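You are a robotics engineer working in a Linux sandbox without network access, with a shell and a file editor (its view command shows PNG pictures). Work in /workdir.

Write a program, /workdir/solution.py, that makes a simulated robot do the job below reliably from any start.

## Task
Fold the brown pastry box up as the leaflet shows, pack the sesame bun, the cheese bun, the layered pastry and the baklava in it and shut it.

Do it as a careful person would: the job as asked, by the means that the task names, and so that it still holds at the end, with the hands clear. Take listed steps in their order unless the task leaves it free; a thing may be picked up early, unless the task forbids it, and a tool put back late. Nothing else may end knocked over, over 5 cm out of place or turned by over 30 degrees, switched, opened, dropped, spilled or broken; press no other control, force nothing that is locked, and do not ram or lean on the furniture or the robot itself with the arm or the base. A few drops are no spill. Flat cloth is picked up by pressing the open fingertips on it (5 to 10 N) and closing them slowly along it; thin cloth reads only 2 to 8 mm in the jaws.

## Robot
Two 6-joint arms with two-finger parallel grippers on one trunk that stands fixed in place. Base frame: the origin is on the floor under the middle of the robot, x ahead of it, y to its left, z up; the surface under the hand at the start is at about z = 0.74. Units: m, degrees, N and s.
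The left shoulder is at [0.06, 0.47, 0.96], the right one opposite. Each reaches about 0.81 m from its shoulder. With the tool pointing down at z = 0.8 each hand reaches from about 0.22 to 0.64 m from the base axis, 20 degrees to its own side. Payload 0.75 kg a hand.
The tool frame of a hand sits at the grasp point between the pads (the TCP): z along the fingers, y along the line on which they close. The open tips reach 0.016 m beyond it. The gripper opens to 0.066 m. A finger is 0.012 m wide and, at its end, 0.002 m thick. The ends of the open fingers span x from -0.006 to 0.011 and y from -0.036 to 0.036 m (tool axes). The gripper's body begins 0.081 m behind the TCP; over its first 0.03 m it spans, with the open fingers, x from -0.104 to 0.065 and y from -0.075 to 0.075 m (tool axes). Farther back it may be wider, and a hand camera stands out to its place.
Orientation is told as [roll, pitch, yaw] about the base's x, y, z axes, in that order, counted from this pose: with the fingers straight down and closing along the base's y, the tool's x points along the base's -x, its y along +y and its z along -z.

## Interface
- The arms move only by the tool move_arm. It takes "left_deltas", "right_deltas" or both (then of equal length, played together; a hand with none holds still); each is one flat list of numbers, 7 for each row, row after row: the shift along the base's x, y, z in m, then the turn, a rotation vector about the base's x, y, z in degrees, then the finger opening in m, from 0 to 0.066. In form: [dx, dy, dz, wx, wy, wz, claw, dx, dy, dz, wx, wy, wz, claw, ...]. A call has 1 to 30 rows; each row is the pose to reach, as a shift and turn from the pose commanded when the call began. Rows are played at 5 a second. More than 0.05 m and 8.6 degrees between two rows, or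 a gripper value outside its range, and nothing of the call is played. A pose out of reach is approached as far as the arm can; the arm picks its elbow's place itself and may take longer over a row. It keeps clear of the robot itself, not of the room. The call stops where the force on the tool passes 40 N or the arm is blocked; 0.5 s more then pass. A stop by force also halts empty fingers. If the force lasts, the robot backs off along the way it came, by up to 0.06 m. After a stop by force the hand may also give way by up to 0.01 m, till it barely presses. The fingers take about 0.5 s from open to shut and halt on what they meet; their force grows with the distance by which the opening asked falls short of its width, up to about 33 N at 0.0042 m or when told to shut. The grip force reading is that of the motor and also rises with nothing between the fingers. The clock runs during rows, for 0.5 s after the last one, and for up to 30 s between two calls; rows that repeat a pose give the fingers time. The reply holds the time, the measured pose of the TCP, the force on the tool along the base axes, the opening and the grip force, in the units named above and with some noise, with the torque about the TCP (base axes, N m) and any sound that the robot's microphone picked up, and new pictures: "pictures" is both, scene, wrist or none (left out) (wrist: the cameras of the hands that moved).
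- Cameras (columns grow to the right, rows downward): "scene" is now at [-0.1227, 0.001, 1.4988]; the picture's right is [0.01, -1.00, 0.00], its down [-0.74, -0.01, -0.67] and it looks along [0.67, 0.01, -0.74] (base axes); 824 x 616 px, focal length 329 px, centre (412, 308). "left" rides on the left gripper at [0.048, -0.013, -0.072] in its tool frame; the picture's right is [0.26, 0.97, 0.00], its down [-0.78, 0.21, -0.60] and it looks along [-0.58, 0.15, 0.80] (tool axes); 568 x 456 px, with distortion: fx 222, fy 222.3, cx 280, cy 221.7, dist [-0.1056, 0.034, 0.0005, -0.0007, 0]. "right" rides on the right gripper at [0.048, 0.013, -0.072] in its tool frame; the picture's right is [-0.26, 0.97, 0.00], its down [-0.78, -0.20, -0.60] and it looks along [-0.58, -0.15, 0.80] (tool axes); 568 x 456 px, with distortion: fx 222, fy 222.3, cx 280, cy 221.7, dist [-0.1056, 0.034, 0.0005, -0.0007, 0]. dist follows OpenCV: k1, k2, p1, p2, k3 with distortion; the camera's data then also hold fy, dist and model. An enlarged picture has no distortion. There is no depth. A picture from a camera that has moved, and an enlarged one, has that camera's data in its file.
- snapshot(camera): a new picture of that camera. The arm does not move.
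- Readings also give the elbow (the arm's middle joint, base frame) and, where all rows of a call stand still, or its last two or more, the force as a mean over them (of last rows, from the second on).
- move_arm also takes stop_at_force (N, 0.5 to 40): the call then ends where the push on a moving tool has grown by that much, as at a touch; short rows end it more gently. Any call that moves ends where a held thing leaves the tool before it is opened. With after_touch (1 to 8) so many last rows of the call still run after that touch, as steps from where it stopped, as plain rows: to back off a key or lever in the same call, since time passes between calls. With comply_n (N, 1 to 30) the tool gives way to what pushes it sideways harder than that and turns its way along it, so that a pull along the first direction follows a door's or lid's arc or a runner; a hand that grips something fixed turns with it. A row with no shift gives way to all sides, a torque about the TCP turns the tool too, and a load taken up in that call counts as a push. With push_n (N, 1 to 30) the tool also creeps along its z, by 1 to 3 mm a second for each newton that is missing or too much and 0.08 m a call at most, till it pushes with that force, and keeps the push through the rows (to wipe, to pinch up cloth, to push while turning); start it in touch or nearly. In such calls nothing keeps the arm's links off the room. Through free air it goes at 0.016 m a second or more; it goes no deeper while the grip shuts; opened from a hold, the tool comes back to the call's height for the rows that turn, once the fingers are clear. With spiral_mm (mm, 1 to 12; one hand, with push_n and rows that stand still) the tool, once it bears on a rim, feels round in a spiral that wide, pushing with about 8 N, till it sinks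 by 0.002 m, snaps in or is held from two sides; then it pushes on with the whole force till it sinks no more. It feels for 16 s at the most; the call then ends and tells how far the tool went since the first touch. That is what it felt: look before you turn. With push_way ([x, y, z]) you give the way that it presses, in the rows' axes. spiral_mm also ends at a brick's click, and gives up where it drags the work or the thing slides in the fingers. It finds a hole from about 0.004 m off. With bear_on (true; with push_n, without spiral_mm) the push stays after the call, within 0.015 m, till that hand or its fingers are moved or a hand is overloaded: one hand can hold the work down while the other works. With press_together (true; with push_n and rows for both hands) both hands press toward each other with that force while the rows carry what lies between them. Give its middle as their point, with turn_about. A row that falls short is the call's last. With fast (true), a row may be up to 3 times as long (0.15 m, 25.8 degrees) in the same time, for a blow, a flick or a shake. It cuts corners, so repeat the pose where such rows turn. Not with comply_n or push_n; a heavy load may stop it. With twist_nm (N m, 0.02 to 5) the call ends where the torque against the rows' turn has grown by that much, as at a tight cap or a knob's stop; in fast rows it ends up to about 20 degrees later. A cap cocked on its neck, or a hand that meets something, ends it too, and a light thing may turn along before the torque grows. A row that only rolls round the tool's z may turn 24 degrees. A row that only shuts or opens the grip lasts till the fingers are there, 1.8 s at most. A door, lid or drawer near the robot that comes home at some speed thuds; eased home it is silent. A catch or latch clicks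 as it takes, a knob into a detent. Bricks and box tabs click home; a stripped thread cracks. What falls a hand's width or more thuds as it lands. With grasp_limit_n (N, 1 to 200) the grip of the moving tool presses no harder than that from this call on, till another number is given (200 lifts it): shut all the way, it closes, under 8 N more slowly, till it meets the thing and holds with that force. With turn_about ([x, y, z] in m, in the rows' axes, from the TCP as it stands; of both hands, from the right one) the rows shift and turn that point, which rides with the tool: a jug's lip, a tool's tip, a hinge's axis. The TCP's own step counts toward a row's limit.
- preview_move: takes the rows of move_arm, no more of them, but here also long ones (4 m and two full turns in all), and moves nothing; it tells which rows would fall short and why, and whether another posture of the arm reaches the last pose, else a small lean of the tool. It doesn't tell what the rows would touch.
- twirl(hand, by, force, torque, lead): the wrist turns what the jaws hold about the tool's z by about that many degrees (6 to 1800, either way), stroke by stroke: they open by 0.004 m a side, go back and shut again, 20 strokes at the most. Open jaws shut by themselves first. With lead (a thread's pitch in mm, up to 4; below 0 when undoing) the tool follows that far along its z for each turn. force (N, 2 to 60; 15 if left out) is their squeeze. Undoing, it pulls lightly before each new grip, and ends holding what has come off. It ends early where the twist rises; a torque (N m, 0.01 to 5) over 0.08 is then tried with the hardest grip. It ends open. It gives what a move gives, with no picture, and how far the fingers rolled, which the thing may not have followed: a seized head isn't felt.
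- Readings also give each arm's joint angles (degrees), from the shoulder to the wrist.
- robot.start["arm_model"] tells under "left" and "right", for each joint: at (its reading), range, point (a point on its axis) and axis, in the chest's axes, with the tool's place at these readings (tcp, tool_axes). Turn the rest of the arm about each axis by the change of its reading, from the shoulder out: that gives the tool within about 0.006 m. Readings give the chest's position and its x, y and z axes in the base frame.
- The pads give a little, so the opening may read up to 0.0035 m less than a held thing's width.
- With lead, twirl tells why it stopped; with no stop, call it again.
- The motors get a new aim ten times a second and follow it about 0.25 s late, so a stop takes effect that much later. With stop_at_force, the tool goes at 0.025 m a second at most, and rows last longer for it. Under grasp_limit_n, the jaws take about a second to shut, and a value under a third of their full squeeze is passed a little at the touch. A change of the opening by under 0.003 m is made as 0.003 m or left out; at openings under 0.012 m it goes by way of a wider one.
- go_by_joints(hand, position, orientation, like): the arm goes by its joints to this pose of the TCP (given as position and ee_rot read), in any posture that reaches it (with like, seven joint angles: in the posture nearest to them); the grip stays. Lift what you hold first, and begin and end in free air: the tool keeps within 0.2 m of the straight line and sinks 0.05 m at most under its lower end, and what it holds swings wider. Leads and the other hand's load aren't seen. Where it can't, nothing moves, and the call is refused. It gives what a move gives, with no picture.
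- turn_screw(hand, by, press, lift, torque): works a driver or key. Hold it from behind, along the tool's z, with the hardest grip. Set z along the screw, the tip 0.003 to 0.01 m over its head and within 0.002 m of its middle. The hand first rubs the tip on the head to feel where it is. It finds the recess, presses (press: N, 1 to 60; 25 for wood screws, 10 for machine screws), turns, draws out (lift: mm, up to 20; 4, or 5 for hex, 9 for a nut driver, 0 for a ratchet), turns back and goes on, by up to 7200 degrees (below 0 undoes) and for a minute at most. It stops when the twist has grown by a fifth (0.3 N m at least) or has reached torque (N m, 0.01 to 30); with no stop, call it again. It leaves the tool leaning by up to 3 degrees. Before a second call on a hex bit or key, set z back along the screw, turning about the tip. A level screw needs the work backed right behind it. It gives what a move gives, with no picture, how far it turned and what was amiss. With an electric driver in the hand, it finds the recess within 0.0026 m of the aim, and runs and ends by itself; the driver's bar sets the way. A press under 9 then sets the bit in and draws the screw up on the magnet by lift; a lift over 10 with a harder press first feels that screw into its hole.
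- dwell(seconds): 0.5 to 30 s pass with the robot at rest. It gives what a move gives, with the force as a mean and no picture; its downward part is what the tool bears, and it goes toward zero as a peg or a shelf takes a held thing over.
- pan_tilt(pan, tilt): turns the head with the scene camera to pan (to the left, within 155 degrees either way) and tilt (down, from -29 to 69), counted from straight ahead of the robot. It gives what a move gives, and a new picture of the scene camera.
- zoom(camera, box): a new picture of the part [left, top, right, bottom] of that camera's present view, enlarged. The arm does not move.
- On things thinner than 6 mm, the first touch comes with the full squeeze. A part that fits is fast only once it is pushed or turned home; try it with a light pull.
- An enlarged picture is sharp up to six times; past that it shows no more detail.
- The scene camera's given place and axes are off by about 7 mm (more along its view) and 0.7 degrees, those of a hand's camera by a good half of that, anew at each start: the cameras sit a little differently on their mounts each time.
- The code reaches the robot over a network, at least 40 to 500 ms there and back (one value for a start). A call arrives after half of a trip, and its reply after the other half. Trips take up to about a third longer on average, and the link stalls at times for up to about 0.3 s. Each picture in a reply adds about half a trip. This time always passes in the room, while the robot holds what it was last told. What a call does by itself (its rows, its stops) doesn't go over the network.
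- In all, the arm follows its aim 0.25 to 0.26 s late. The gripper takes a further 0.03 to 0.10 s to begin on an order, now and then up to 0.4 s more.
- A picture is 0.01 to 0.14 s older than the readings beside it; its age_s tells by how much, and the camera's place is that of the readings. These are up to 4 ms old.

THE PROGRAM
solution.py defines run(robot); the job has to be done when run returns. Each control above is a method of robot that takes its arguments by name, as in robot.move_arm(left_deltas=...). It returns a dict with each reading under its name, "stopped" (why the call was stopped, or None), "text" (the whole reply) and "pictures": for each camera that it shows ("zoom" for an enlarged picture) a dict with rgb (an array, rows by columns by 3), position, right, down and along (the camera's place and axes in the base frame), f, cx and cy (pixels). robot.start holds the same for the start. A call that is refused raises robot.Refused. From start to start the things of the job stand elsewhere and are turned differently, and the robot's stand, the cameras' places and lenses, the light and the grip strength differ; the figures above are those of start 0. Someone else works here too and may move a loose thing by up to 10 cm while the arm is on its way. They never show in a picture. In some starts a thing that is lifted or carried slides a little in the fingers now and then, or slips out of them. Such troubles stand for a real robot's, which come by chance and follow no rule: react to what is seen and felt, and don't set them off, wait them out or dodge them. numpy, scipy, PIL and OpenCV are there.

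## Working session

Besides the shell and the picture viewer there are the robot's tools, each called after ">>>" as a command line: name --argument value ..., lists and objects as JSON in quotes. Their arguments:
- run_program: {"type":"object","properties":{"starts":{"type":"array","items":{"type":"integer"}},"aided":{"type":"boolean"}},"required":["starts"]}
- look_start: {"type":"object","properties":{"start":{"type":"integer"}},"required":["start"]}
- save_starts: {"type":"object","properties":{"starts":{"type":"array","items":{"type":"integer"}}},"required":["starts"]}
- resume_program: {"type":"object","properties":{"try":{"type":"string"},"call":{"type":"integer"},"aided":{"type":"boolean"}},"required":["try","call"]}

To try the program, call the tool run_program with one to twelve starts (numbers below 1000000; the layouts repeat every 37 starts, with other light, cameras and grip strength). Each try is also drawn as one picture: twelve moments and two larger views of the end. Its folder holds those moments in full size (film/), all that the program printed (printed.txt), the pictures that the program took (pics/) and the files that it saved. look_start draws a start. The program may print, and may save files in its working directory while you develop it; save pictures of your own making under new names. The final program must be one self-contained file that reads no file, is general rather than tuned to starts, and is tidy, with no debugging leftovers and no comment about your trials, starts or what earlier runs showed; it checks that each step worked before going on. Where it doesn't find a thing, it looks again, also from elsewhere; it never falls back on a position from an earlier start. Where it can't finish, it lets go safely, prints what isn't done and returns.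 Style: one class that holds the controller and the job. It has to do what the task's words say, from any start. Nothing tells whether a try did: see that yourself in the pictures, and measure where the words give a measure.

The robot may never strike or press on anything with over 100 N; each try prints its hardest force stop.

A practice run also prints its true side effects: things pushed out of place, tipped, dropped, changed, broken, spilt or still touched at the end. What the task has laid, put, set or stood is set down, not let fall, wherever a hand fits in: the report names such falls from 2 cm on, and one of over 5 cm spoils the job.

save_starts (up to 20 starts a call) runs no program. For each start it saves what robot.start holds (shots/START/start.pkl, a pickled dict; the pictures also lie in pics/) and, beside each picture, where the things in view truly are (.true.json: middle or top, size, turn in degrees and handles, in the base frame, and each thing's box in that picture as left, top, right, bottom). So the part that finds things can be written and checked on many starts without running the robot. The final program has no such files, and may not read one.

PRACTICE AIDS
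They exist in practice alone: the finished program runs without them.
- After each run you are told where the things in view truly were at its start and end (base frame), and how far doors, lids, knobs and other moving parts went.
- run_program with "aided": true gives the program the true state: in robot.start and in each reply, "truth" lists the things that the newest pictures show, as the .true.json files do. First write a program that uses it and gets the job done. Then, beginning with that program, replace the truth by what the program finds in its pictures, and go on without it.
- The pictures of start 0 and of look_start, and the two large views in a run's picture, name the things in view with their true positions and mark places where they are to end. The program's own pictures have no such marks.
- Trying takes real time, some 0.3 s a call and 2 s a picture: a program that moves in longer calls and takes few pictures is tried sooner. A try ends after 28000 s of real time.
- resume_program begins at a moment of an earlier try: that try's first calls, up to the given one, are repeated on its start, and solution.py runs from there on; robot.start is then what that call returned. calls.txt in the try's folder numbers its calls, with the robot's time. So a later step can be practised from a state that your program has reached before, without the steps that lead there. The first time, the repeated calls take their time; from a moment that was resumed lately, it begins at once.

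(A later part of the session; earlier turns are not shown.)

```bash
cd /workdir && cat src/a_math.py
```

```text
"""Folds the pastry box as its leaflet shows, packs the four pastries and shuts the lid.

The hands and cameras are first calibrated on the flat blank. After that a hinged model of the box is
fitted to the pictures after every step, and all motions are laid out in the box's frame: origin in the
middle of its floor, Y toward the lid, X toward the far side wall. Units are m, N and degrees; only
joint angles are in radians.
"""
import re
from types import SimpleNamespace

import cv2
import numpy as np
from scipy.ndimage import maximum_filter
from scipy.optimize import least_squares, minimize
from scipy.spatial.transform import Rotation

LEFT, RIGHT, SCENE = "left", "right", "scene"
MIRROR, OTHER = {LEFT: -1, RIGHT: 1}, {LEFT: RIGHT, RIGHT: LEFT}
X, Y, Z = np.eye(3)
NONE = np.zeros(3)
TABLE = 0.74
PLATFORM_X, PLATFORM_Z = 0.18, 0.833      # front edge and top of the plate that carries the arms


# ---------------------------------------------------------------- geometry

def vec(*values):
    return np.array(values, float)


def unit(v):
    return np.asarray(v, float) / np.linalg.norm(v)


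def cos_sin(degrees):
    return np.cos(np.radians(degrees)), np.sin(np.radians(degrees))


def turn(rotvec):
    return Rotation.from_rotvec(rotvec, degrees=True).as_matrix()


def turn_between(to, start):
    return Rotation.from_matrix(to @ start.T).as_rotvec(degrees=True)


def about_y(a):
    return np.array([[np.cos(a), 0, np.sin(a)], [0, 1, 0], [-np.sin(a), 0, np.cos(a)]])


def about_z(a):
    return np.array([[np.cos(a), -np.sin(a), 0], [np.sin(a), np.cos(a), 0], [0, 0, 1]])


def tool_axes(along, closing):
    """Tool orientation with the fingers along one direction and closing as nearly as can be along another."""
    z = unit(along)
    y = unit(closing - z * (closing @ z))
    return np.column_stack([np.cross(y, z), y, z])


def rigid(R, p):
    T = np.eye(4)
    T[:3, :3], T[:3, 3] = R, p
    return T


def nudge(six):
    """Rigid motion given as a shift and a rotation vector."""
    return rigid(turn(six[3:]), six[:3])


def flat_pose(x, y, yaw):
    return rigid(turn(yaw * Z), vec(x, y, TABLE))


def yaw_of(pose):
    return np.degrees(np.arctan2(pose[1, 0], pose[0, 0]))


def place_of(pose):
    return vec(*pose[:2, 3], yaw_of(pose))


def apart(a, b):
    """How far two poses of the box lie apart, a turn counting as at the ends of the blank."""
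    x, y, yaw = place_of(np.linalg.inv(a) @ b)
    return max(np.hypot(x, y), np.radians(abs(yaw)) * 0.2)


def apply(T, points):
    return points @ T[:3, :3].T + T[:3, 3]


# ---------------------------------------------------------------- arm model

TOOL_DOWN = np.diag([-1.0, 1.0, -1.0])
UPPER_ARM, FOREARM, WRIST_TO_TCP = vec(0.06, 0, 0.3), 0.3, 0.1997
JOINT_RANGE = np.radians([[-175, 175], [-104, 70], [2, 178], [-175, 175], [-105, 126], [-175, 175]])
JOINT_FRICTION = np.radians([0.25, 0.6, 0.46, 0.14, 0.14, 0.33])    # lag behind the command
FRICTION_PER_SAG = vec(0, 0.18, 0, 0, 0, 0)                         # further lag under load
JOINT_SAG = np.radians([0, 2.95, 1.75, 5.5, 4.5, 0])                # per metre of the hand's lever
JOINT_STIFFNESS = vec(70, 250, 200, 60, 90, 10)                     # N m per radian
TIP_X, TIP_Z, TIP_HALF_WIDTH, TIP_THICKNESS = 0.003, 0.015, 0.005, 0.002
FULL_GAP = 0.066
CREEP = 1.2                                                         # way of a dragging fingertip per way of the card
HAND_CORNERS = np.array([(x, side * y, -behind) for side in (1, -1) for x, y, behind in (      # from the tip
    (0.033, 0.075, 0.097), (-0.033, 0.075, 0.097), (0.065, 0.022, 0.088), (-0.104, 0.023, 0.105), (-0.104, 0.023, 0.16))])


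def shoulder(hand):
    return vec(0.06, -0.47 * MIRROR[hand], 0.96)


def forward(hand, q):
    """TCP position and orientation at the given joint angles."""
    m = MIRROR[hand]
    waist = about_z(m * q[0])
    forearm = waist @ about_y(q[1] + q[2])
    R = forearm @ about_z(m * q[3]) @ about_y(q[4]) @ about_z(m * q[5])
    return shoulder(hand) + waist @ about_y(q[1]) @ UPPER_ARM + forearm[:, 2] * FOREARM + R[:, 2] * WRIST_TO_TCP, R


def inverse(hand, p, R, near=None):
    """Joint angles for a TCP pose, with the wrist as near as can be to a given posture; None if out of reach."""
    m = MIRROR[hand]
    wrist = p - R[:, 2] * WRIST_TO_TCP - shoulder(hand)
    upper, kink = np.linalg.norm(UPPER_ARM), np.arctan2(UPPER_ARM[0], UPPER_ARM[2])
    if np.linalg.norm(wrist) > upper + FOREARM:
        return None
    waist = np.arctan2(wrist[1], wrist[0])
    elbow = np.arccos((wrist @ wrist - upper ** 2 - FOREARM ** 2) / (2 * upper * FOREARM))
    pitch = np.arctan2(np.hypot(*wrist[:2]), wrist[2])
    pitch -= np.arctan2(FOREARM * np.sin(elbow), upper + FOREARM * np.cos(elbow))
    M = (about_z(waist) @ about_y(pitch + elbow)).T @ R
    q = vec(m * waist, pitch - kink, elbow + kink, m * np.arctan2(M[1, 2], M[0, 2]),
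            np.arccos(np.clip(M[2, 2], -1, 1)), m * np.arctan2(M[2, 1], -M[2, 0]))
    if near is None:
        return q
    flipped = q + [0, 0, 0, np.pi, -2 * q[4], np.pi]
    options = [near + (c - near + np.pi) % (2 * np.pi) - np.pi for c in (q, flipped)]
    return min(options, key=lambda c: np.abs(c - near).sum())


def wrist_reach(hand, tip, R):
    return np.linalg.norm(tip - R[:, 2] * (WRIST_TO_TCP + TIP_Z) - shoulder(hand), axis=-1).max()


def clear_of_platform(tip, R):
    corners = tip + HAND_CORNERS @ R.T
    return ((corners[:, 0] > PLATFORM_X + 0.015) | (corners[:, 2] > PLATFORM_Z + 0.02)).all()


def jacobian(hand, q, point):
    """Velocity of a point of the tool for each joint."""
    m = MIRROR[hand]
    waist = about_z(m * q[0])
    forearm = waist @ about_y(q[1] + q[2])
    p, R = forward(hand, q)
    base, wrist = shoulder(hand), p - R[:, 2] * WRIST_TO_TCP
    axes = [m * Z, waist[:, 1], waist[:, 1], m * forearm[:, 2], (forearm @ about_z(m * q[3]))[:, 1], m * R[:, 2]]
    pivots = [base, base, wrist - forearm[:, 2] * FOREARM, wrist, wrist, wrist]
    return np.cross(axes, p + R @ point - np.array(pivots)).T


def sag(hand, q):
    return -JOINT_SAG * jacobian(hand, q, vec(-0.01, 0, -0.12))[2]


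# ---------------------------------------------------------------- box model

CARD = 0.003
SIDE_X, END_Y, EAR_Y, WALL = 0.0865, 0.0915, 0.0884, 0.053
LID_X, LID_START, LID_END = 0.083, 0.1445, 0.319
(FLOOR, FRONT, TOP, INNER, BACK, LID, FLAP), PANEL_COUNT = range(7), 15
SIDE, WING = {1: 7, -1: 8}, {1: 9, -1: 10}
EAR = {(1, -1): 11, (1, 1): 12, (-1, -1): 13, (-1, 1): 14}


def blank_panels():
    """For each panel: its parent, a point on its crease, the way it extends from there and its outline."""
    def mirrored(half):
        return half + [(-x, y) for x, y in half[::-1]]

    panels = {
        FLOOR: (None, (0, 0), (0, 0), mirrored([(SIDE_X, -END_Y), (SIDE_X, END_Y)])),
        FRONT: (FLOOR, (0, -END_Y), (0, -1), mirrored([(0.088, -END_Y), (0.088, -0.1445)])),
        TOP: (FRONT, (0, -0.1445), (0, -1), mirrored([(0.0845, -0.1445), (0.0845, -0.152)])),
        INNER: (TOP, (0, -0.152), (0, -1), mirrored([(0.0845, -0.152), (0.0815, -0.2035), (0.065, -0.2035),
                                                    (0.0635, -0.2065), (0.0325, -0.2065), (0.031, -0.2035)])),
        BACK: (FLOOR, (0, END_Y), (0, 1), mirrored([(0.087, END_Y), (0.087, LID_START)])),
        LID: (BACK, (0, LID_START), (0, 1), mirrored([(LID_X, LID_START), (LID_X, LID_END)])),
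        FLAP: (LID, (0, LID_END), (0, 1), mirrored([(0.0785, LID_END), (0.0665, 0.365)]))}
    side = [(SIDE_X, -EAR_Y), (0.14, -EAR_Y), (0.14, EAR_Y), (SIDE_X, EAR_Y)]
    wing = [(LID_X, 0.1513), (0.091, 0.153), (0.101, 0.16), (0.111, 0.17), (0.12, 0.184), (0.129, 0.201),
            (0.129, 0.2955), (LID_X, 0.313)]
    ear = [(0.0905, EAR_Y), (0.1385, EAR_Y), (0.1385, 0.129), (0.1295, 0.149), (0.0905, 0.149)]
    for e in (1, -1):
        panels[SIDE[e]] = (FLOOR, (e * SIDE_X, 0), (e, 0), [(e * x, y) for x, y in side])
        panels[WING[e]] = (LID, (e * LID_X, 0), (e, 0), [(e * x, y) for x, y in wing])
        for f in (1, -1):
            panels[EAR[e, f]] = (SIDE[e], (0, f * EAR_Y), (0, f), [(e * x, f * y) for x, y in ear])
    return [panels[i] for i in range(PANEL_COUNT)]


PANELS = blank_panels()
SLOTS = [[(e * x, y) for x, y in ((0.03, -0.0872), (0.0665, -0.0872), (0.0665, -0.0832), (0.03, -0.0832))]
         for e in (1, -1)]
OUTLINES = [(i, panel[3]) for i, panel in enumerate(PANELS)] + [(-1, slot) for slot in SLOTS]
MAP_CORNER, MAP_SCALE = vec(-0.175, -0.25), 2000


def panel_map():
    labels = np.full((1300, 700), -1, np.int16)
    for i, outline in OUTLINES:
        corners = np.round((np.array(outline) - MAP_CORNER) * MAP_SCALE * 16 - 8).astype(np.int32)
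        cv2.fillPoly(labels, [corners], i, shift=4)
    return labels


PANEL_MAP = panel_map()


def panel_at(xy):
    """The panel at points of the flat blank, -1 beside it."""
    cell = np.nan_to_num((xy - MAP_CORNER) * MAP_SCALE).astype(int)
    return PANEL_MAP[np.clip(cell[..., 1], 0, 1299), np.clip(cell[..., 0], 0, 699)]


def edge_samples():
    """Points along all cuts and creases of the blank."""
    rows = []
    for i, outline in OUTLINES:
        i, outline = max(i, FLOOR), np.array(outline)
        for a, b in zip(outline, np.roll(outline, -1, 0)):
            count, along = int(np.linalg.norm(b - a) / 0.005), unit(b - a)
            for share in (np.arange(count) + 0.5) / max(count, 1):
                p, out = a + (b - a) * share, vec(along[1], -along[0])
                out = out if panel_at(p - out * 0.001) == i else -out
                beyond = panel_at(p + out * 0.0007)
                if beyond < 0 or beyond == PANELS[i][0]:
                    rows.append((*p, *along, *out, i, beyond >= 0))
    rows = np.array(rows)
    return SimpleNamespace(at=rows[:, :2], along=rows[:, 2:4], out=rows[:, 4:6], panel=rows[:, 6].astype(int),
                           crease=rows[:, 7] > 0)


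EDGES = edge_samples()


def panel_poses(pose, folds):
    """For each panel the motion that takes its place in the flat blank (mid-card) to its present one."""
    poses = [pose @ rigid(np.eye(3), Z * CARD / 2)]
    for (parent, crease, way, _), angle in zip(PANELS[1:], folds[1:]):
        crease, way, (c, s) = vec(*crease, 0), vec(*way, 0), cos_sin(angle)
        R = np.eye(3) + (c - 1) * (np.outer(way, way) + np.outer(Z, Z)) + s * (np.outer(Z, way) - np.outer(way, Z))
        poses.append(poses[parent] @ rigid(R, crease - R @ crease))
    return np.array(poses)


def card_points(pose, folds):
    T = panel_poses(pose, folds)[EDGES.panel]
    return np.einsum("nij,nj->ni", T[:, :3, :2], EDGES.at) + T[:, :3, 3]


def angles_of(panel, low, high):
    """The states of one crease that a picture has to decide between."""
    return [{panel: angle} for angle in range(low, high + 1, 3)]


def lid_angles(low, high):
    """States of the back wall and the lid, with the lid between two angles to the table."""
    return [{BACK: back, LID: rise - back} for rise in np.arange(low, high, 1.5) for back in range(0, 97, 6)
            if -8 <= rise - back <= max(45, rise - 60) and back >= rise - 96]


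def front_angles(fronts, rolled):
    """States of the front wall and of the two creases that are rolled over it."""
    return [{FRONT: front, TOP: top, INNER: inner} for front in fronts for top, inner in rolled]


# ---------------------------------------------------------------- pictures

def make_view(picture):
    """A picture with its camera as the robot tells it, made ready for finding edges."""
    u, _, v = np.linalg.svd(np.array([picture["right"], picture["down"], picture["along"]], float).T)
    told = rigid(u @ v, picture["position"])
    rgb = np.ascontiguousarray(picture["rgb"][..., :3])
    red, blue = rgb[..., 0].astype(int), rgb[..., 2].astype(int)
    black, hidden = (cv2.dilate(cv2.morphologyEx(mask.astype(np.float32), cv2.MORPH_OPEN, np.ones((7, 7))), np.ones((9, 9)))
                     for mask in (red < 36, (red < 50) | ((red - blue < 18) & (red < 130))))
    lens = picture.get("dist")
    return SimpleNamespace(
        told=told, pose=told, rgb=rgb, black=black, hidden=hidden,
        focal=vec(picture["f"], picture.get("fy") or picture["f"]), centre=vec(picture["cx"], picture["cy"]) - 0.5,
        lens=np.zeros(5) if lens is None else np.array(lens, float),
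        log=np.log(cv2.GaussianBlur(rgb.astype(np.float32), (0, 0), 0.8) + 12))


def project(view, points):
    d = (points - view.pose[:3, 3]) @ view.pose[:3, :3]
    depth = np.maximum(d[..., 2], 1e-3)
    x, y = d[..., 0] / depth, d[..., 1] / depth
    r = np.minimum(x * x + y * y, 4.0)
    k1, k2, p1, p2, k3 = view.lens
    radial = 1 + r * (k1 + r * (k2 + r * k3))
    bent = [x * radial + 2 * p1 * x * y + p2 * (r + 2 * x * x), y * radial + p1 * (r + 2 * y * y) + 2 * p2 * x * y]
    return np.stack(bent, -1) * view.focal + view.centre


def sample(image, pixels, outside=0):
    pixels = pixels.astype(np.float32)
    return cv2.remap(image, pixels[..., 0], pixels[..., 1], cv2.INTER_LINEAR,
                     borderMode=cv2.BORDER_CONSTANT, borderValue=outside)


def yellowness(log):
    return (log[..., 0] + log[..., 1]) / 2 - log[..., 2]


def contrast_of(step):
    """Strength of a step in log colour; a change of hue counts more than one of brightness."""
    grey = step.mean(-1)
    return np.sqrt(grey ** 2 + 4 * ((step - grey[..., None]) ** 2).sum(-1))


def edge_points(view, poses):
    """Both corners of each card edge as the view shows them, and the edge's direction."""
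    T = poses[EDGES.panel]
    at, along, out = (np.einsum("nij,nj->ni", T[:, :3, :2], a) for a in (EDGES.at, EDGES.along, EDGES.out))
    at = at + T[:, :3, 3]
    to_eye = view.pose[:3, 3] - at
    face = T[:, :3, 2] * np.sign((T[:, :3, 2] * to_eye).sum(1))[:, None] * CARD / 2
    return at + face, np.where(((out * to_eye).sum(1) > 0)[:, None], at - face, at + face), along


def in_sight(view, poses, points):
    """Which edge points lie before the camera with no other panel in between."""
    eye = view.pose[:3, 3]
    seen = (points - eye) @ view.pose[:3, 2] > 0.02
    for i, T in enumerate(poses):
        a, b = (points - T[:3, 3]) @ T[:3, :3], (eye - T[:3, 3]) @ T[:3, :3]
        share = a[:, 2] / (a[:, 2] - b[2] + 1e-12)
        crossing = a[:, :2] + (b[:2] - a[:, :2]) * np.clip(share, 0, 1)[:, None]
        seen &= ~((EDGES.panel != i) & (share > 0) & (share < 1) & (np.abs(a[:, 2]) > 0.002) & (panel_at(crossing) == i))
    return seen


def edge_contrast(view, pose, folds, reach):
    """Contrast of the picture at each pixel offset across each visible edge point of the model."""
    poses = panel_poses(pose, folds)
    near, far, along = edge_points(view, poses)
    a, b = project(view, near), project(view, far)
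    use = in_sight(view, poses, near) & (~EDGES.crease | (np.abs(folds[EDGES.panel]) > 25))
    index = np.flatnonzero(use & (sample(view.hidden, a[None], 1)[0] < 0.01))
    a, b = a[index], b[index]
    if not len(index):
        return index, a, a, np.zeros((0, 2 * reach + 1))
    tangent = project(view, near[index] + along[index] * 0.002) - a
    length = np.linalg.norm(tangent, axis=1, keepdims=True) + 1e-9
    normal = tangent[:, ::-1] * (1, -1) / length
    tangent *= np.minimum(1, 4 / length)
    contrast = 0
    for corner in (a, b):
        pixels = corner[:, None] + normal[:, None] * np.arange(-reach - 1, reach + 2.0)[:, None]
        strip = np.mean([sample(view.log, pixels + tangent[:, None] * k) for k in (-1, -0.5, 0, 0.5, 1)], 0)
        strength = contrast_of(strip[:, 2:] - strip[:, :-2])
        contrast = contrast + np.where(sample(view.hidden, pixels, 1)[:, 1:-1] > 0.01, 0, strength) / 2
    return index, a, normal, contrast


def fit_box(views, pose, folds, spread, free=(), fold_spread=20, reaches=(12, 8, 5, 3, 3)):
    """Draws the model onto the edges in the pictures by moving the box and turning the creases in free."""
    free = list(free)
    prior = np.r_[spread, [fold_spread] * len(free)] ** -2.0
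    x, information = np.zeros(len(prior)), np.diag(prior)
    hit, panel = np.zeros(0), np.zeros(0, int)

    def state(x):
        turned = folds.copy()
        turned[free] += x[6:]
        return rigid(turn(x[3:6]) @ pose[:3, :3], pose[:3, 3] + x[:3]), turned

    steps = np.r_[[1e-4] * 3, [0.02] * 3, [0.1] * len(free)]
    for reach in reaches:
        varied = [panel_poses(*state(x + step)) for step in np.diag(steps)]
        offsets, found = np.arange(-reach, reach + 1.0), []
        for view in views:
            index, a, normal, contrast = edge_contrast(view, *state(x), reach)
            merit = np.minimum(contrast, 0.3) * np.exp(-0.6 * (offsets / reach) ** 2) + contrast * 1e-3
            best = np.clip(merit.argmax(1), 1, 2 * reach - 1)
            before, peak, after = (contrast[np.arange(len(index)), best + k] for k in (-1, 0, 1))
            miss = offsets[best] + np.clip((before - after) / np.minimum(before - 2 * peak + after, -1e-6) / 2, -0.5, 0.5)
            slopes = [((project(view, edge_points(view, p)[0][index]) - a) * normal).sum(1) for p in varied]
            found.append((np.array(slopes).T / steps, miss, np.clip((peak - 0.025) / 0.08, 0, 1), EDGES.panel[index]))
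        J, miss, trust, panel = (np.concatenate(column) for column in zip(*found))
        change = np.zeros(len(x))
        for slack in (reach, reach / 2, reach / 3, reach / 3):
            weight = 0.25 * trust / (1 + ((miss - J @ change) / max(slack, 1)) ** 2) ** 2
            information = J.T @ (J * weight[:, None]) + np.diag(prior)
            change = np.linalg.solve(information, J.T @ (weight * miss) - prior * x)
        x = x + change
        hit = trust * (np.abs(miss - J @ change) < 1.5)
    fitted_pose, fitted_folds = state(x)
    return SimpleNamespace(pose=fitted_pose, folds=fitted_folds, covariance=np.linalg.inv(information),
                           hits=hit.sum(), quality=hit.sum() / max(len(hit), 20),
                           panel_hits=np.bincount(panel, hit, PANEL_COUNT),
                           panel_points=np.bincount(panel, minlength=PANEL_COUNT))


def support(views, pose, folds):
    """How many of the model's visible edge points meet an edge in the pictures, beyond those that do by chance."""
    peaks = np.concatenate([edge_contrast(view, pose, folds, 2)[3].max(1, initial=0) for view in views])
    return (np.clip((peaks - 0.025) / 0.08, 0, 1) - 0.4).sum()


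def with_angles(folds, angles):
    folds = folds.copy()
    folds[list(angles)] = list(angles.values())
    return folds


def fit_on_table(views, pose, folds, free=(), reaches=(8, 5, 3, 3)):
    fit = fit_box(views, pose, folds, (0.01, 0.01, 1e-4, 0.01, 0.01, 3), free, reaches=reaches)
    fit.pose = flat_pose(*place_of(fit.pose))
    return fit


def fit_place(views, pose, folds):
    """The card has so many parallel edges that the fit is also tried a little to each side."""
    fit = fit_on_table(views, pose, folds, reaches=(20, 12, 8, 5, 3, 3))
    others = [fit_on_table(views, fit.pose @ rigid(np.eye(3), 0.008 * way), folds) for way in (X, -X, Y, -Y)]
    return max([fit] + others, key=lambda fit: fit.hits)


def creases_in(questions):
    return sorted({panel for states in questions for panel in states[0]})


def sure_part(folds, questions):
    """The model without the panels that hang on the creases in question."""
    return with_angles(folds, dict.fromkeys(creases_in(questions), np.nan))


def fit_state(views, pose, folds, questions):
    """Fits the creases from what is expected and from the likeliest answer to each question, and takes the better."""
    likeliest = folds
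    for states in questions:
        likeliest = max((with_angles(likeliest, state) for state in states), key=lambda tried: support(views, pose, tried))
    fits = [fit_on_table(views, pose, start, creases_in(questions)) for start in (folds, likeliest)]
    return max(fits, key=lambda fit: support(views, fit.pose, fit.folds))


def top_view(view, image, xs, ys, height=0.0):
    """The image as seen from straight above, rows along x and columns along y."""
    x, y = np.meshgrid(xs, ys, indexing="ij")
    return sample(image, project(view, np.stack([x, y, np.full(x.shape, TABLE + height)], -1)))


def edge_maps(view, hidden, middle, span, cell, rating):
    """The table seen from above, rated as an edge of each of 24 directions from the colours to its left and right."""
    xs, ys = (np.arange(-span, span, cell) + x for x in middle[:2])
    seen = cv2.erode(top_view(view, 1 - hidden, xs, ys), np.ones((5, 5))) > 0.5
    sides = [cv2.GaussianBlur(top_view(view, view.log, xs - s * cell, ys + c * cell), (0, 0), 0.7)
             for c, s in zip(*cos_sin(np.arange(0, 360, 15)))]
    edges = [cv2.dilate(edge * seen, np.ones((3, 3))) for edge in rating(np.array(sides), np.roll(sides, 12, 0))]
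    return SimpleNamespace(edges=edges, seen=seen, corner=(xs[0], ys[0]), cell=cell, eye=view.pose[:3, 3])


def edge_votes(maps, points, ways, shifts):
    """For each shift along x and y, how well edge points with their directions meet the edges in the maps."""
    votes = np.zeros((len(shifts), len(shifts)))
    for ray, way in zip(points - maps.eye, ways):
        scale, way = (TABLE - maps.eye[2]) / min(ray[2], -0.01), way - ray * way[2] / min(ray[2], -0.01)
        rows, columns = (np.round((maps.eye[k] + (ray[k] + shifts) * scale - maps.corner[k]) / maps.cell).astype(int)
                         for k in (0, 1))
        edge = maps.edges[round(np.degrees(np.arctan2(way[1], way[0])) / 15) % 24]
        votes += edge.take(rows, 0, mode="clip").take(columns, 1, mode="clip")
    return votes


def card_edge_rating(left, right):
    across = contrast_of(left - right)
    return np.clip((across - np.roll(across, 6, 0)) / 0.08, 0, 1)


def search_box(view, pose, folds, span, yaws):
    """Shifts and turns the model over the table and gives the poses that meet most edges of the picture."""
    maps = edge_maps(view, view.hidden, pose[:3, 3], span + 0.45, 0.003, card_edge_rating)
    maps.edges = [(edge - cv2.blur(edge, (21, 21))) * maps.seen for edge in maps.edges]
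    shifts, found = np.arange(-span, span, 0.006), []
    for yaw in yaws:
        turned = rigid(turn(yaw * Z) @ pose[:3, :3], pose[:3, 3])
        poses = panel_poses(turned, folds)
        points, _, along = edge_points(view, poses)
        use = np.flatnonzero(in_sight(view, poses, points) & (~EDGES.crease | (np.abs(folds[EDGES.panel]) > 25)))[::2]
        votes = edge_votes(maps, points[use], along[use], shifts)
        i, j = np.unravel_index(votes.argmax(), votes.shape)
        found.append((votes[i, j], rigid(turned[:3, :3], turned[:3, 3] + vec(shifts[i], shifts[j], 0))))
    return [place for _, place in sorted(found, key=lambda item: -item[0])[:4]]


def free_room(view):
    """A map of the distance from the grey and white things on the table, below 0 within them."""
    cell = 0.004
    xs, ys = np.arange(PLATFORM_X + 0.06, 0.85, cell), np.arange(-0.5, 0.75, cell)
    yellow, seen = top_view(view, yellowness(view.log), xs, ys), top_view(view, 1 - view.black, xs, ys) > 0.5
    grey = cv2.morphologyEx((seen & (yellow < 0.45 * np.median(yellow[seen]))).astype(np.uint8), cv2.MORPH_OPEN, np.ones((2, 2)))
    taken = np.zeros_like(grey)
    for contour in cv2.findContours(grey, cv2.RETR_EXTERNAL, cv2.CHAIN_APPROX_SIMPLE)[0]:
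        hull = cv2.convexHull(contour)
        if cv2.contourArea(hull) * cell ** 2 > 0.004 and cv2.boundingRect(hull)[2] * cell < 0.7:
            cv2.fillConvexPoly(taken, hull, 1)
    outside, inside = (cv2.distanceTransform(mask, cv2.DIST_L2, 5) for mask in (1 - taken, taken))
    return SimpleNamespace(distance=np.minimum(outside - inside, 25) * np.float32(cell), corner=(ys[0], xs[0]), cell=cell)


def room_at(room, points):
    return sample(room.distance, ((points[:, 1::-1] - room.corner) / room.cell)[None], 1)[0]
```

```bash
cd /workdir && cat src/c_ctrl.py
```

```text
class Setback(Exception):
    """A step did not go as planned."""


class PastryBoxJob:
    """Drives both arms in calibrated coordinates and does the job."""

    def __init__(self, robot):
        self.robot = robot
        self.reading = dict(robot.start)
        self.head = robot.start["pictures"][SCENE]
        self.joint_offset = {hand: np.zeros(6) for hand in MIRROR}
        self.mount = {camera: np.zeros(6) for camera in (LEFT, RIGHT, SCENE)}
        self.box, self.folds, self.questions = None, np.zeros(PANEL_COUNT), ()
        self.room, self.clicks, self.locked, self.packed = None, 0, False, []
        self.hands = {hand: SimpleNamespace(finger=0, lag=np.zeros(6), trim=np.zeros(6)) for hand in MIRROR}
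        for hand, state in self.hands.items():
            self.take_up(hand)
            state.sent = state.sent[0], TOOL_DOWN

    # ------------------------------------------------------------ motion

    def call(self, control, **arguments):
        try:
            reply = getattr(self.robot, control)(**arguments)
        except self.robot.Refused as refusal:
            raise Setback(f"{control} was refused: {refusal}") from None
        self.reading.update(reply)
        self.clicks += sum(line.count("click") for line in reply["text"].splitlines() if "heard" in line)
        return reply

    def told_pose(self, hand):
        R = Rotation.from_euler("xyz", self.reading[hand + "_ee_rot"], degrees=True).as_matrix() @ TOOL_DOWN
        return np.array(self.reading[hand + "_position"]), R

    def joints(self, hand):
        coarse = np.radians(self.reading[hand + "_joint angles"])[[0, 1, 3, 4, 5, 6]]
        q = inverse(hand, *self.told_pose(hand), coarse)
        return coarse if q is None else q

    def gap(self, hand):
        return self.reading[hand + "_grip_width"]

    def tip_in_tool(self, hand, gap):
        """The steered point: the end of one finger's inner face, or midway between the two."""
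        return vec(TIP_X, self.hands[hand].finger * gap / 2, TIP_Z)

    def tip(self, hand):
        p, R = forward(hand, self.joints(hand) + self.joint_offset[hand])
        return p + R @ self.tip_in_tool(hand, self.gap(hand))

    def miss(self, hand):
        """How far the tip is from where it was sent."""
        return self.tip(hand) - self.hands[hand].p

    def steer_finger(self, hand, finger):
        state = self.hands[hand]
        state.p = state.p + state.R[:, 1] * (finger - state.finger) * state.gap / 2
        state.finger = finger

    def resting_command(self, hand):
        """The command that keeps the hand where it is; the robot falls back on it after a stop."""
        q = self.joints(hand)
        return forward(hand, q - sag(hand, q))

    def take_up(self, hand, sent=None):
        """Goes on from where the hand is."""
        state = self.hands[hand]
        state.p, state.R = self.tip(hand), forward(hand, self.joints(hand) + self.joint_offset[hand])[1]
        state.q, state.gap, state.push = self.joints(hand), self.gap(hand), NONE
        state.sent = sent or self.resting_command(hand)

    def posture(self, hand, p, R, gap, near=None):
        """Joint readings that put the tip at p, None if the arm has none."""
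        q = inverse(hand, p - R @ self.tip_in_tool(hand, gap), R, near)
        if q is None:
            return None
        q = q - self.joint_offset[hand]
        return q if ((q > JOINT_RANGE[:, 0]) & (q < JOINT_RANGE[:, 1])).all() else None

    def eased(self, hand, p, R, gap):
        """The orientation, leaned toward the shoulder if the arm cannot reach p otherwise."""
        axis = unit(np.cross(R[:, 2], p - shoulder(hand)))
        for angle in range(0, 40, 2):
            tried = turn(axis * angle) @ R
            if wrist_reach(hand, p, tried) < 0.595 and self.posture(hand, p, tried, gap) is not None:
                return tried
        return R

    def spread_out(self, paths, step, twist):
        """Fills the paths in with small steps, the same number for each hand."""
        keys = ("p", "R", "gap", "push")
        rows = {hand: [{key: getattr(self.hands[hand], key) for key in keys}] for hand in paths}
        for k in range(max(map(len, paths.values()))):
            legs = {hand: (rows[hand][-1], {**rows[hand][-1], **path[min(k, len(path) - 1)]})
                    for hand, path in paths.items()}
            count = max(max(np.linalg.norm(b["p"] - a["p"]) / step, np.linalg.norm(turn_between(b["R"], a["R"])) / twist)
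                        for a, b in legs.values())
            count = max(1, int(np.ceil(count - 1e-6)))
            for hand, (a, b) in legs.items():
                for share in np.arange(1, count + 1) / count:
                    row = {key: a[key] * (1 - share) + b[key] * share for key in ("p", "gap", "push")}
                    rows[hand].append({**row, "R": turn(turn_between(b["R"], a["R"]) * share) @ a["R"]})
        return {hand: path[1:] for hand, path in rows.items()}

    def commands(self, hand, rows):
        """Poses to command so that the soft joints reach the rows and press with the rows' push."""
        state, out = self.hands[hand], []
        last, lag = state.q, state.lag
        for row in rows:
            q = self.posture(hand, row["p"], row["R"], row["gap"], last)
            if q is None or row["p"][2] < TABLE - 0.006:
                raise Setback(f"the {hand} hand cannot go to {np.round(row['p'], 3)}")
            lag, last = np.clip(lag + (q - last) / np.radians(0.25), -1, 1), q
            give = jacobian(hand, q, self.tip_in_tool(hand, row["gap"])).T @ row["push"] / JOINT_STIFFNESS
            droop = sag(hand, q)
            lead = (JOINT_FRICTION + FRICTION_PER_SAG * np.abs(droop)) * lag
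            out.append((*forward(hand, q - droop + lead + give + state.trim), row["gap"]))
        return out, dict(rows[-1], q=last, lag=lag)

    def move(self, paths, step=0.03, twist=7, hold=0, **options):
        """Moves the hands along lists of waypoints, each with any of p, R, gap and push, and stays hold rows."""
        paths = {hand: [path] if isinstance(path, dict) else path for hand, path in paths.items()}
        rows = {hand: path + path[-1:] * hold for hand, path in self.spread_out(paths, step, twist).items()}
        planned = {hand: self.commands(hand, path) for hand, path in rows.items()}
        reply = self.play([dict(zip(rows, poses)) for poses in zip(*(poses for poses, _ in planned.values()))], **options)
        for hand, (_, reached) in planned.items():
            vars(self.hands[hand]).update(reached)
        return reply

    def within_limits(self, goals):
        """The commands with more of them in between wherever a step is longer than the robot allows."""
        rows = [{hand: self.hands[hand].sent for hand in goals[0]}]
        for goal in goals:
            legs = {hand: (p, R, goal[hand][0] - p, turn_between(goal[hand][1], R)) for hand, (p, R, *_) in rows[-1].items()}
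            count = 1 + int(max(max(np.linalg.norm(leg[2]) / 0.048, np.linalg.norm(leg[3]) / 8.3) for leg in legs.values()))
            rows += [{hand: (p + shift * share, turn(twist * share) @ R, goal[hand][2])
                      for hand, (p, R, shift, twist) in legs.items()} for share in np.arange(1, count + 1) / count]
        return rows[1:]

    def play(self, goals, pictures=None, carrying=False, **options):
        """Sends the commands; card that slips from between the fingers halts the robot but is no reason to end."""
        while goals:
            goals = self.within_limits(goals)
            batch, goals = goals[:30], goals[30:]
            for hand in batch[0]:
                p0, R0 = self.hands[hand].sent
                options[hand + "_deltas"] = [float(x) for p, R, gap in (row[hand] for row in batch)
                                             for x in (*(p - p0), *turn_between(R, R0), np.clip(gap, 0, FULL_GAP))]
            if pictures and not goals:
                options["pictures"] = pictures
            reply = self.call("move_arm", **options)
            slipped = re.search(r"row (\d+).*left the tool", reply["stopped"] or "")
            if slipped and not carrying:
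                resting = {hand: (*state.sent, state.gap) for hand, state in self.hands.items()}
                goals = [{**resting, **row} for row in batch[int(slipped[1]) - 1:] + goals]
                for hand, state in self.hands.items():
                    state.sent = self.resting_command(hand)
            elif reply["stopped"]:
                for hand in MIRROR:
                    self.take_up(hand)
                raise Setback(f"the arm was stopped: {reply['stopped']}")
            else:
                for hand, (p, R, _) in batch[-1].items():
                    self.hands[hand].sent = p, R
                if max(map(float, re.findall(r"short by ([\d.]+) m", reply["text"])), default=0) > 0.008:
                    for hand in batch[-1]:
                        self.take_up(hand, self.hands[hand].sent)
                    raise Setback("the arm fell short")
        return reply

    def settle(self, hand):
        """In free air: takes out what the tip is still off."""
        state = self.hands[hand]
        state.trim = np.clip(state.trim + state.q - self.joints(hand), -0.02, 0.02)

    def travel(self, goals, **options):
        """Long moves through free air, evenly in the joints and never lower than their ends."""
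        paths = {}
        for hand, goal in goals.items():
            state = self.hands[hand]
            goal = {"R": state.R, "gap": state.gap, **goal}
            q = self.posture(hand, goal["p"], goal["R"], goal["gap"])
            if q is None:
                raise Setback(f"the {hand} hand cannot reach {np.round(goal['p'], 3)}")
            paths[hand], state.trim = [], np.zeros(6)
            count = 2 + int(np.abs(q - state.q).max() / np.radians(7))
            for share in np.arange(1, count + 1) / count:
                p, R = forward(hand, state.q + (q - state.q) * share + self.joint_offset[hand])
                p = p + R @ self.tip_in_tool(hand, goal["gap"])
                p[2] = max(p[2], min(state.p[2], goal["p"][2]))
                paths[hand].append(dict(p=p, R=R, gap=goal["gap"], push=NONE))
        return self.move(paths, step=0.047, twist=8.2, **options)

    def clear_height(self, hand):
        """The height at which a hand passes over all that is on its side of the table."""
        card = card_points(self.box, self.folds) if self.box is not None else np.zeros((1, 3))
        near = card[:, 2] if hand == LEFT else card[card[:, 1] < card[:, 1].min() + 0.18, 2]
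        return max(TABLE + 0.1, near.max() + 0.04)

    def lift(self, *hands):
        """Takes the hands straight up, with the jaws a little open so that no card comes along."""
        paths = {}
        for hand in hands:
            state = self.hands[hand]
            up, gap = vec(*state.p[:2], max(state.p[2], self.clear_height(hand))), max(state.gap, 0.012)
            paths[hand] = [dict(push=NONE), dict(p=up, R=self.eased(hand, up, state.R, gap), gap=gap)]
        self.move(paths)

    def park(self, *hands):
        """Takes the hands out of the way and out of the head camera's view of the work."""
        spots = {hand: vec(0.3, -0.52 * MIRROR[hand], TABLE + 0.29) for hand in hands}
        hands = [hand for hand in hands if np.linalg.norm(self.hands[hand].p - spots[hand]) > 0.04]
        low = [hand for hand in hands if self.hands[hand].p[2] < self.clear_height(hand) - 0.005]
        if low:
            self.lift(*low)
        for hand in hands:
            self.steer_finger(hand, 0)
        if hands:
            self.travel({hand: dict(p=spots[hand], R=self.leaning(0, 0, 45, False)) for hand in hands}, hold=1)
        for hand in hands:
            self.resync(hand)

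    def let_go(self):
        """Frees both hands from whatever they hold or press on, and parks them."""
        for hand, state in self.hands.items():
            for back in (0.03, 0.0, 0.0):
                try:
                    if state.p[2] < self.clear_height(hand):
                        self.steer_finger(hand, 0)
                        opened = min(FULL_GAP, max(state.gap, self.gap(hand) + 0.014))
                        self.move({hand: [dict(push=NONE), dict(gap=opened), {}, dict(p=state.p - back * state.R[:, 2])]})
                    self.park(hand)
                    break
                except Setback:
                    continue

    def resync(self, hand):
        """In free air: a hand that rests far from its goal shows that the robot's commanded pose is another."""
        state = self.hands[hand]
        (p, R), (goal, axes) = self.told_pose(hand), forward(hand, state.q)
        if np.linalg.norm(p - goal) > 0.005 or np.linalg.norm(turn_between(R, axes)) > 1.5:
            state.sent = state.sent[0] + p - goal, R @ axes.T @ state.sent[1]

    # ------------------------------------------------------------ the box's frame

    def at(self, x, y, z=0.0):
        return apply(self.box, vec(x, y, z))

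    def way(self, x, y, z=0.0):
        return self.box[:3, :3] @ vec(x, y, z)

    def in_box(self, p):
        return (p - self.box[:3, 3]) @ self.box[:3, :3]

    def leaning(self, to_x, to_y, facing, in_box=True):
        """Tool orientation with the wrist leaning toward X and Y and the hand's camera facing a bearing."""
        c, s = cos_sin(facing)
        R = tool_axes(-vec(*np.tan(np.radians([to_x, to_y])), 1), vec(-s, c, 0))
        return self.box[:3, :3] @ R if in_box else R

    def reaching(self, hand, points, facing, lean=(0, 0), reach=0.575):
        """The orientation with the least added lean toward the shoulder that brings all points within reach."""
        toward = unit((shoulder(hand) - np.mean(points, 0))[:2]) @ self.box[:2, :2]
        for extra in np.arange(0, 0.7, 0.025):
            R = self.leaning(*np.degrees(np.arctan(np.tan(np.radians(lean)) + extra * toward)), facing)
            if wrist_reach(hand, np.array(points), R) < reach:
                return R
        raise Setback(f"the box is out of the {hand} hand's reach")

    def tip_clearance(self, hand, R):
        """How far the lowest corner of the fingertip lies below the steered point."""
        finger = self.hands[hand].finger
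        thickness = abs(R[2, 1]) if finger == 0 else max(0, -finger * R[2, 1])
        return abs(R[2, 0]) * TIP_HALF_WIDTH + thickness * TIP_THICKNESS

    # ------------------------------------------------------------ seeing

    def camera_pose(self, view, joint_offset, mount):
        pose = view.told @ nudge(mount)
        if view.camera == SCENE:
            return pose
        true, told = (rigid(*forward(view.camera, view.q + offset)[::-1]) for offset in (joint_offset, 0))
        return true @ np.linalg.inv(told) @ pose

    def view(self, camera, picture):
        view = make_view(picture)
        view.camera, view.q = camera, None if camera == SCENE else self.joints(camera)
        view.pose = self.camera_pose(view, self.joint_offset.get(camera), self.mount[camera])
        return view

    def hand_view(self, hand):
        return self.view(hand, self.call("snapshot", camera=hand)["pictures"][hand])

    def scene_view(self, points):
        """An enlarged picture of the head camera that shows all the points."""
        head = self.view(SCENE, self.head)
        pixels, size = project(head, points), np.array(head.rgb.shape[1::-1])
        half = np.minimum(((pixels.max(0) - pixels.min(0)) / size).max() / 2 * size + 12, size / 2)
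        middle = np.clip((pixels.max(0) + pixels.min(0)) / 2, half, size - half)
        window = [int(x) for x in (*(middle - half), *(middle + half))]
        return self.view(SCENE, self.call("zoom", camera=SCENE, box=window)["pictures"]["zoom"])

    def area_view(self, middle, span):
        return self.scene_view(np.array([(middle[0] + x, middle[1] + y, TABLE) for x in (-span, span) for y in (-span, span)]))

    def box_view(self, questions=()):
        states = [{}] + [states[k] for states in questions for k in (0, len(states) // 2, -1)]
        return self.scene_view(np.vstack([card_points(self.box, with_angles(self.folds, state)) for state in states]))

    def turn_head(self, pan=8, tilt=54):
        self.head = self.call("pan_tilt", pan=pan, tilt=tilt)["pictures"][SCENE]
        return self.view(SCENE, self.head)

    def find_blank(self):
        """Finds the flat blank anywhere on the table and returns a close view of it with the fit."""
        for pan, tilt in ((8, 54), (25, 45), (-15, 45)):
            view = self.turn_head(pan, tilt)
            fits = [fit_box([view], pose, self.folds, (0.01, 0.01, 0.01, 0.5, 0.5, 3), reaches=(6, 4, 3, 3))
                    for pose in search_box(view, flat_pose(0.45, 0.1, 0), self.folds, 0.42, range(-90, 91, 2))]
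            self.box = max(fits, key=lambda fit: fit.hits).pose
            view = self.box_view()
            fit = fit_box([view], self.box, self.folds, (0.02, 0.02, 0.02, 2, 2, 3))
            if fit.quality > 0.6:
                self.box = flat_pose(*place_of(fit.pose))
                return view, fit
        raise Setback("the flat box is not in sight")

    def look(self, *questions, hands=()):
        """Brings the box's place up to date, and its creases as far as they are asked about."""
        sure = sure_part(self.folds, questions)
        views = [self.box_view(questions)] + [self.hand_view(hand) for hand in hands]
        fit = fit_place(views, self.box, sure)
        if fit.quality < 0.7:
            wide = self.area_view(self.at(0, 0.05), 0.4)
            found = max((fit_on_table([wide], pose, sure) for pose in search_box(wide, self.box, sure, 0.15, range(-44, 45, 2))),
                        key=lambda fit: fit.hits)
            if apart(found.pose, fit.pose) > 0.003:
                self.box = found.pose
                others = [self.box_view(questions)] + views[1:]
                fit, views = max((fit, views), (fit_place(others, self.box, sure), others), key=lambda pair: pair[0].quality)
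        if fit.quality < 0.4:
            raise Setback("the box is not in sight")
        if questions:
            fit = fit_state(views, fit.pose, self.folds, questions)
            self.folds = fit.folds
        self.box = fit.pose
        return fit

    # ------------------------------------------------------------ calibration

    def calibrate(self):
        """Finds the joints' offsets and the cameras' places from pictures of the blank in several postures."""
        postures = {LEFT: [(0, 0, 90), (-25, 0, 45), (20, 0, 0), (0, 30, -30), (0, 0, -90), (0, -20, 10)],
                    RIGHT: [(-10, -25, 90), (0, -5, 80), (-30, -10, 55), (-20, -35, 35), (15, -20, 5), (-5, -30, -25)]}
        self.park(LEFT, RIGHT)
        view, fit = self.find_blank()
        shots = [self.measure_shot(view, fit)]
        for hand, over in ((LEFT, -0.03), (RIGHT, -0.13)):
            for to_x, to_y, facing in postures[hand]:
                R, p = self.leaning(to_x, to_y, facing, False), self.at(0, over, 0.13)
                p[0] = np.clip(p[0], 0.33, 0.40)
                while wrist_reach(hand, p, R) > 0.575:
                    p[1] -= 0.01 * MIRROR[hand]
                reply = self.travel({hand: dict(p=p, R=R, gap=FULL_GAP)}, hold=2, pictures="wrist")
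                view = self.view(hand, reply["pictures"][hand])
                fit = self.fit_loosely(view, self.tip(hand))
                if fit.quality > 0.7 and fit.hits > 60:
                    shots.append(self.measure_shot(view, fit))
                    self.solve_calibration(shots)
            self.park(hand)
            if sum(shot.view.camera == hand for shot in shots) < 4:
                raise Setback(f"the {hand} hand's camera does not see the flat box")
            before = self.box
            self.look()
            if apart(before, self.box) > 0.006:
                raise Setback("the flat box has been moved")
        self.room = free_room(self.view(SCENE, self.head))

    def fit_loosely(self, view, tip):
        """Fits the blank to a picture of a hand whose pose may be some degrees off."""
        best = None
        for tilt in [NONE] + [sign * 3 * axis for axis in (X, Y, Z) for sign in (1, -1)]:
            start = rigid(turn(tilt), tip - turn(tilt) @ tip) @ self.box
            fit = fit_box([view], start, self.folds, (0.02, 0.02, 0.02, 6, 6, 6), reaches=(20, 14, 10, 7, 5, 3, 3))
            if best is None or fit.hits > best.hits:
                best = fit
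            if best.quality > 0.9:
                break
        return best

    @staticmethod
    def measure_shot(view, fit):
        """The blank's pose before the camera, with weights that allow for what the model leaves out."""
        lever = np.radians(np.cross(np.eye(3), fit.pose[:3, 3] - view.pose[:3, 3]).T)
        carry = np.block([[np.eye(3), lever], [np.zeros((3, 3)), np.eye(3)]])
        covariance = fit.covariance + carry @ np.diag([0.0004] * 3 + [0.1 * (view.camera != SCENE)] * 3) ** 2 @ carry.T
        return SimpleNamespace(view=view, seen=fit.pose, then=view.pose, weights=np.linalg.inv(np.linalg.cholesky(covariance)))

    def solve_calibration(self, shots):
        joint_spread = np.radians([0.6, 0.8, 0.8, 2.2, 2.2, 2.2])
        hand_spread, scene_spread = [0.003] * 3 + [0.35] * 3, [0.006, 0.006, 0.01, 0.6, 0.6, 0.6]
        spread = np.r_[joint_spread, joint_spread, hand_spread, hand_spread, scene_spread]

        def unpack(x):
            parts = (x[:30] * spread).reshape(5, 6)
            return (dict(zip((LEFT, RIGHT), parts)), dict(zip((LEFT, RIGHT, SCENE), parts[2:])),
                    self.box @ nudge(vec(x[30] / 100, x[31] / 100, 0, 0, 0, x[32])))

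        def misfit(x):
            offsets, mounts, box = unpack(x)
            out = [x[:30]]
            for shot in shots:
                camera = shot.view.camera
                seen = shot.then @ np.linalg.inv(self.camera_pose(shot.view, offsets.get(camera), mounts[camera])) @ box
                out.append(shot.weights @ np.r_[seen[:3, 3] - shot.seen[:3, 3], turn_between(seen[:3, :3], shot.seen[:3, :3])])
            return np.concatenate(out)

        solution = least_squares(misfit, np.zeros(33), loss="soft_l1", f_scale=2)
        self.joint_offset, self.mount, self.box = unpack(solution.x)
        for hand, state in self.hands.items():
            self.take_up(hand, state.sent)
        return solution
```

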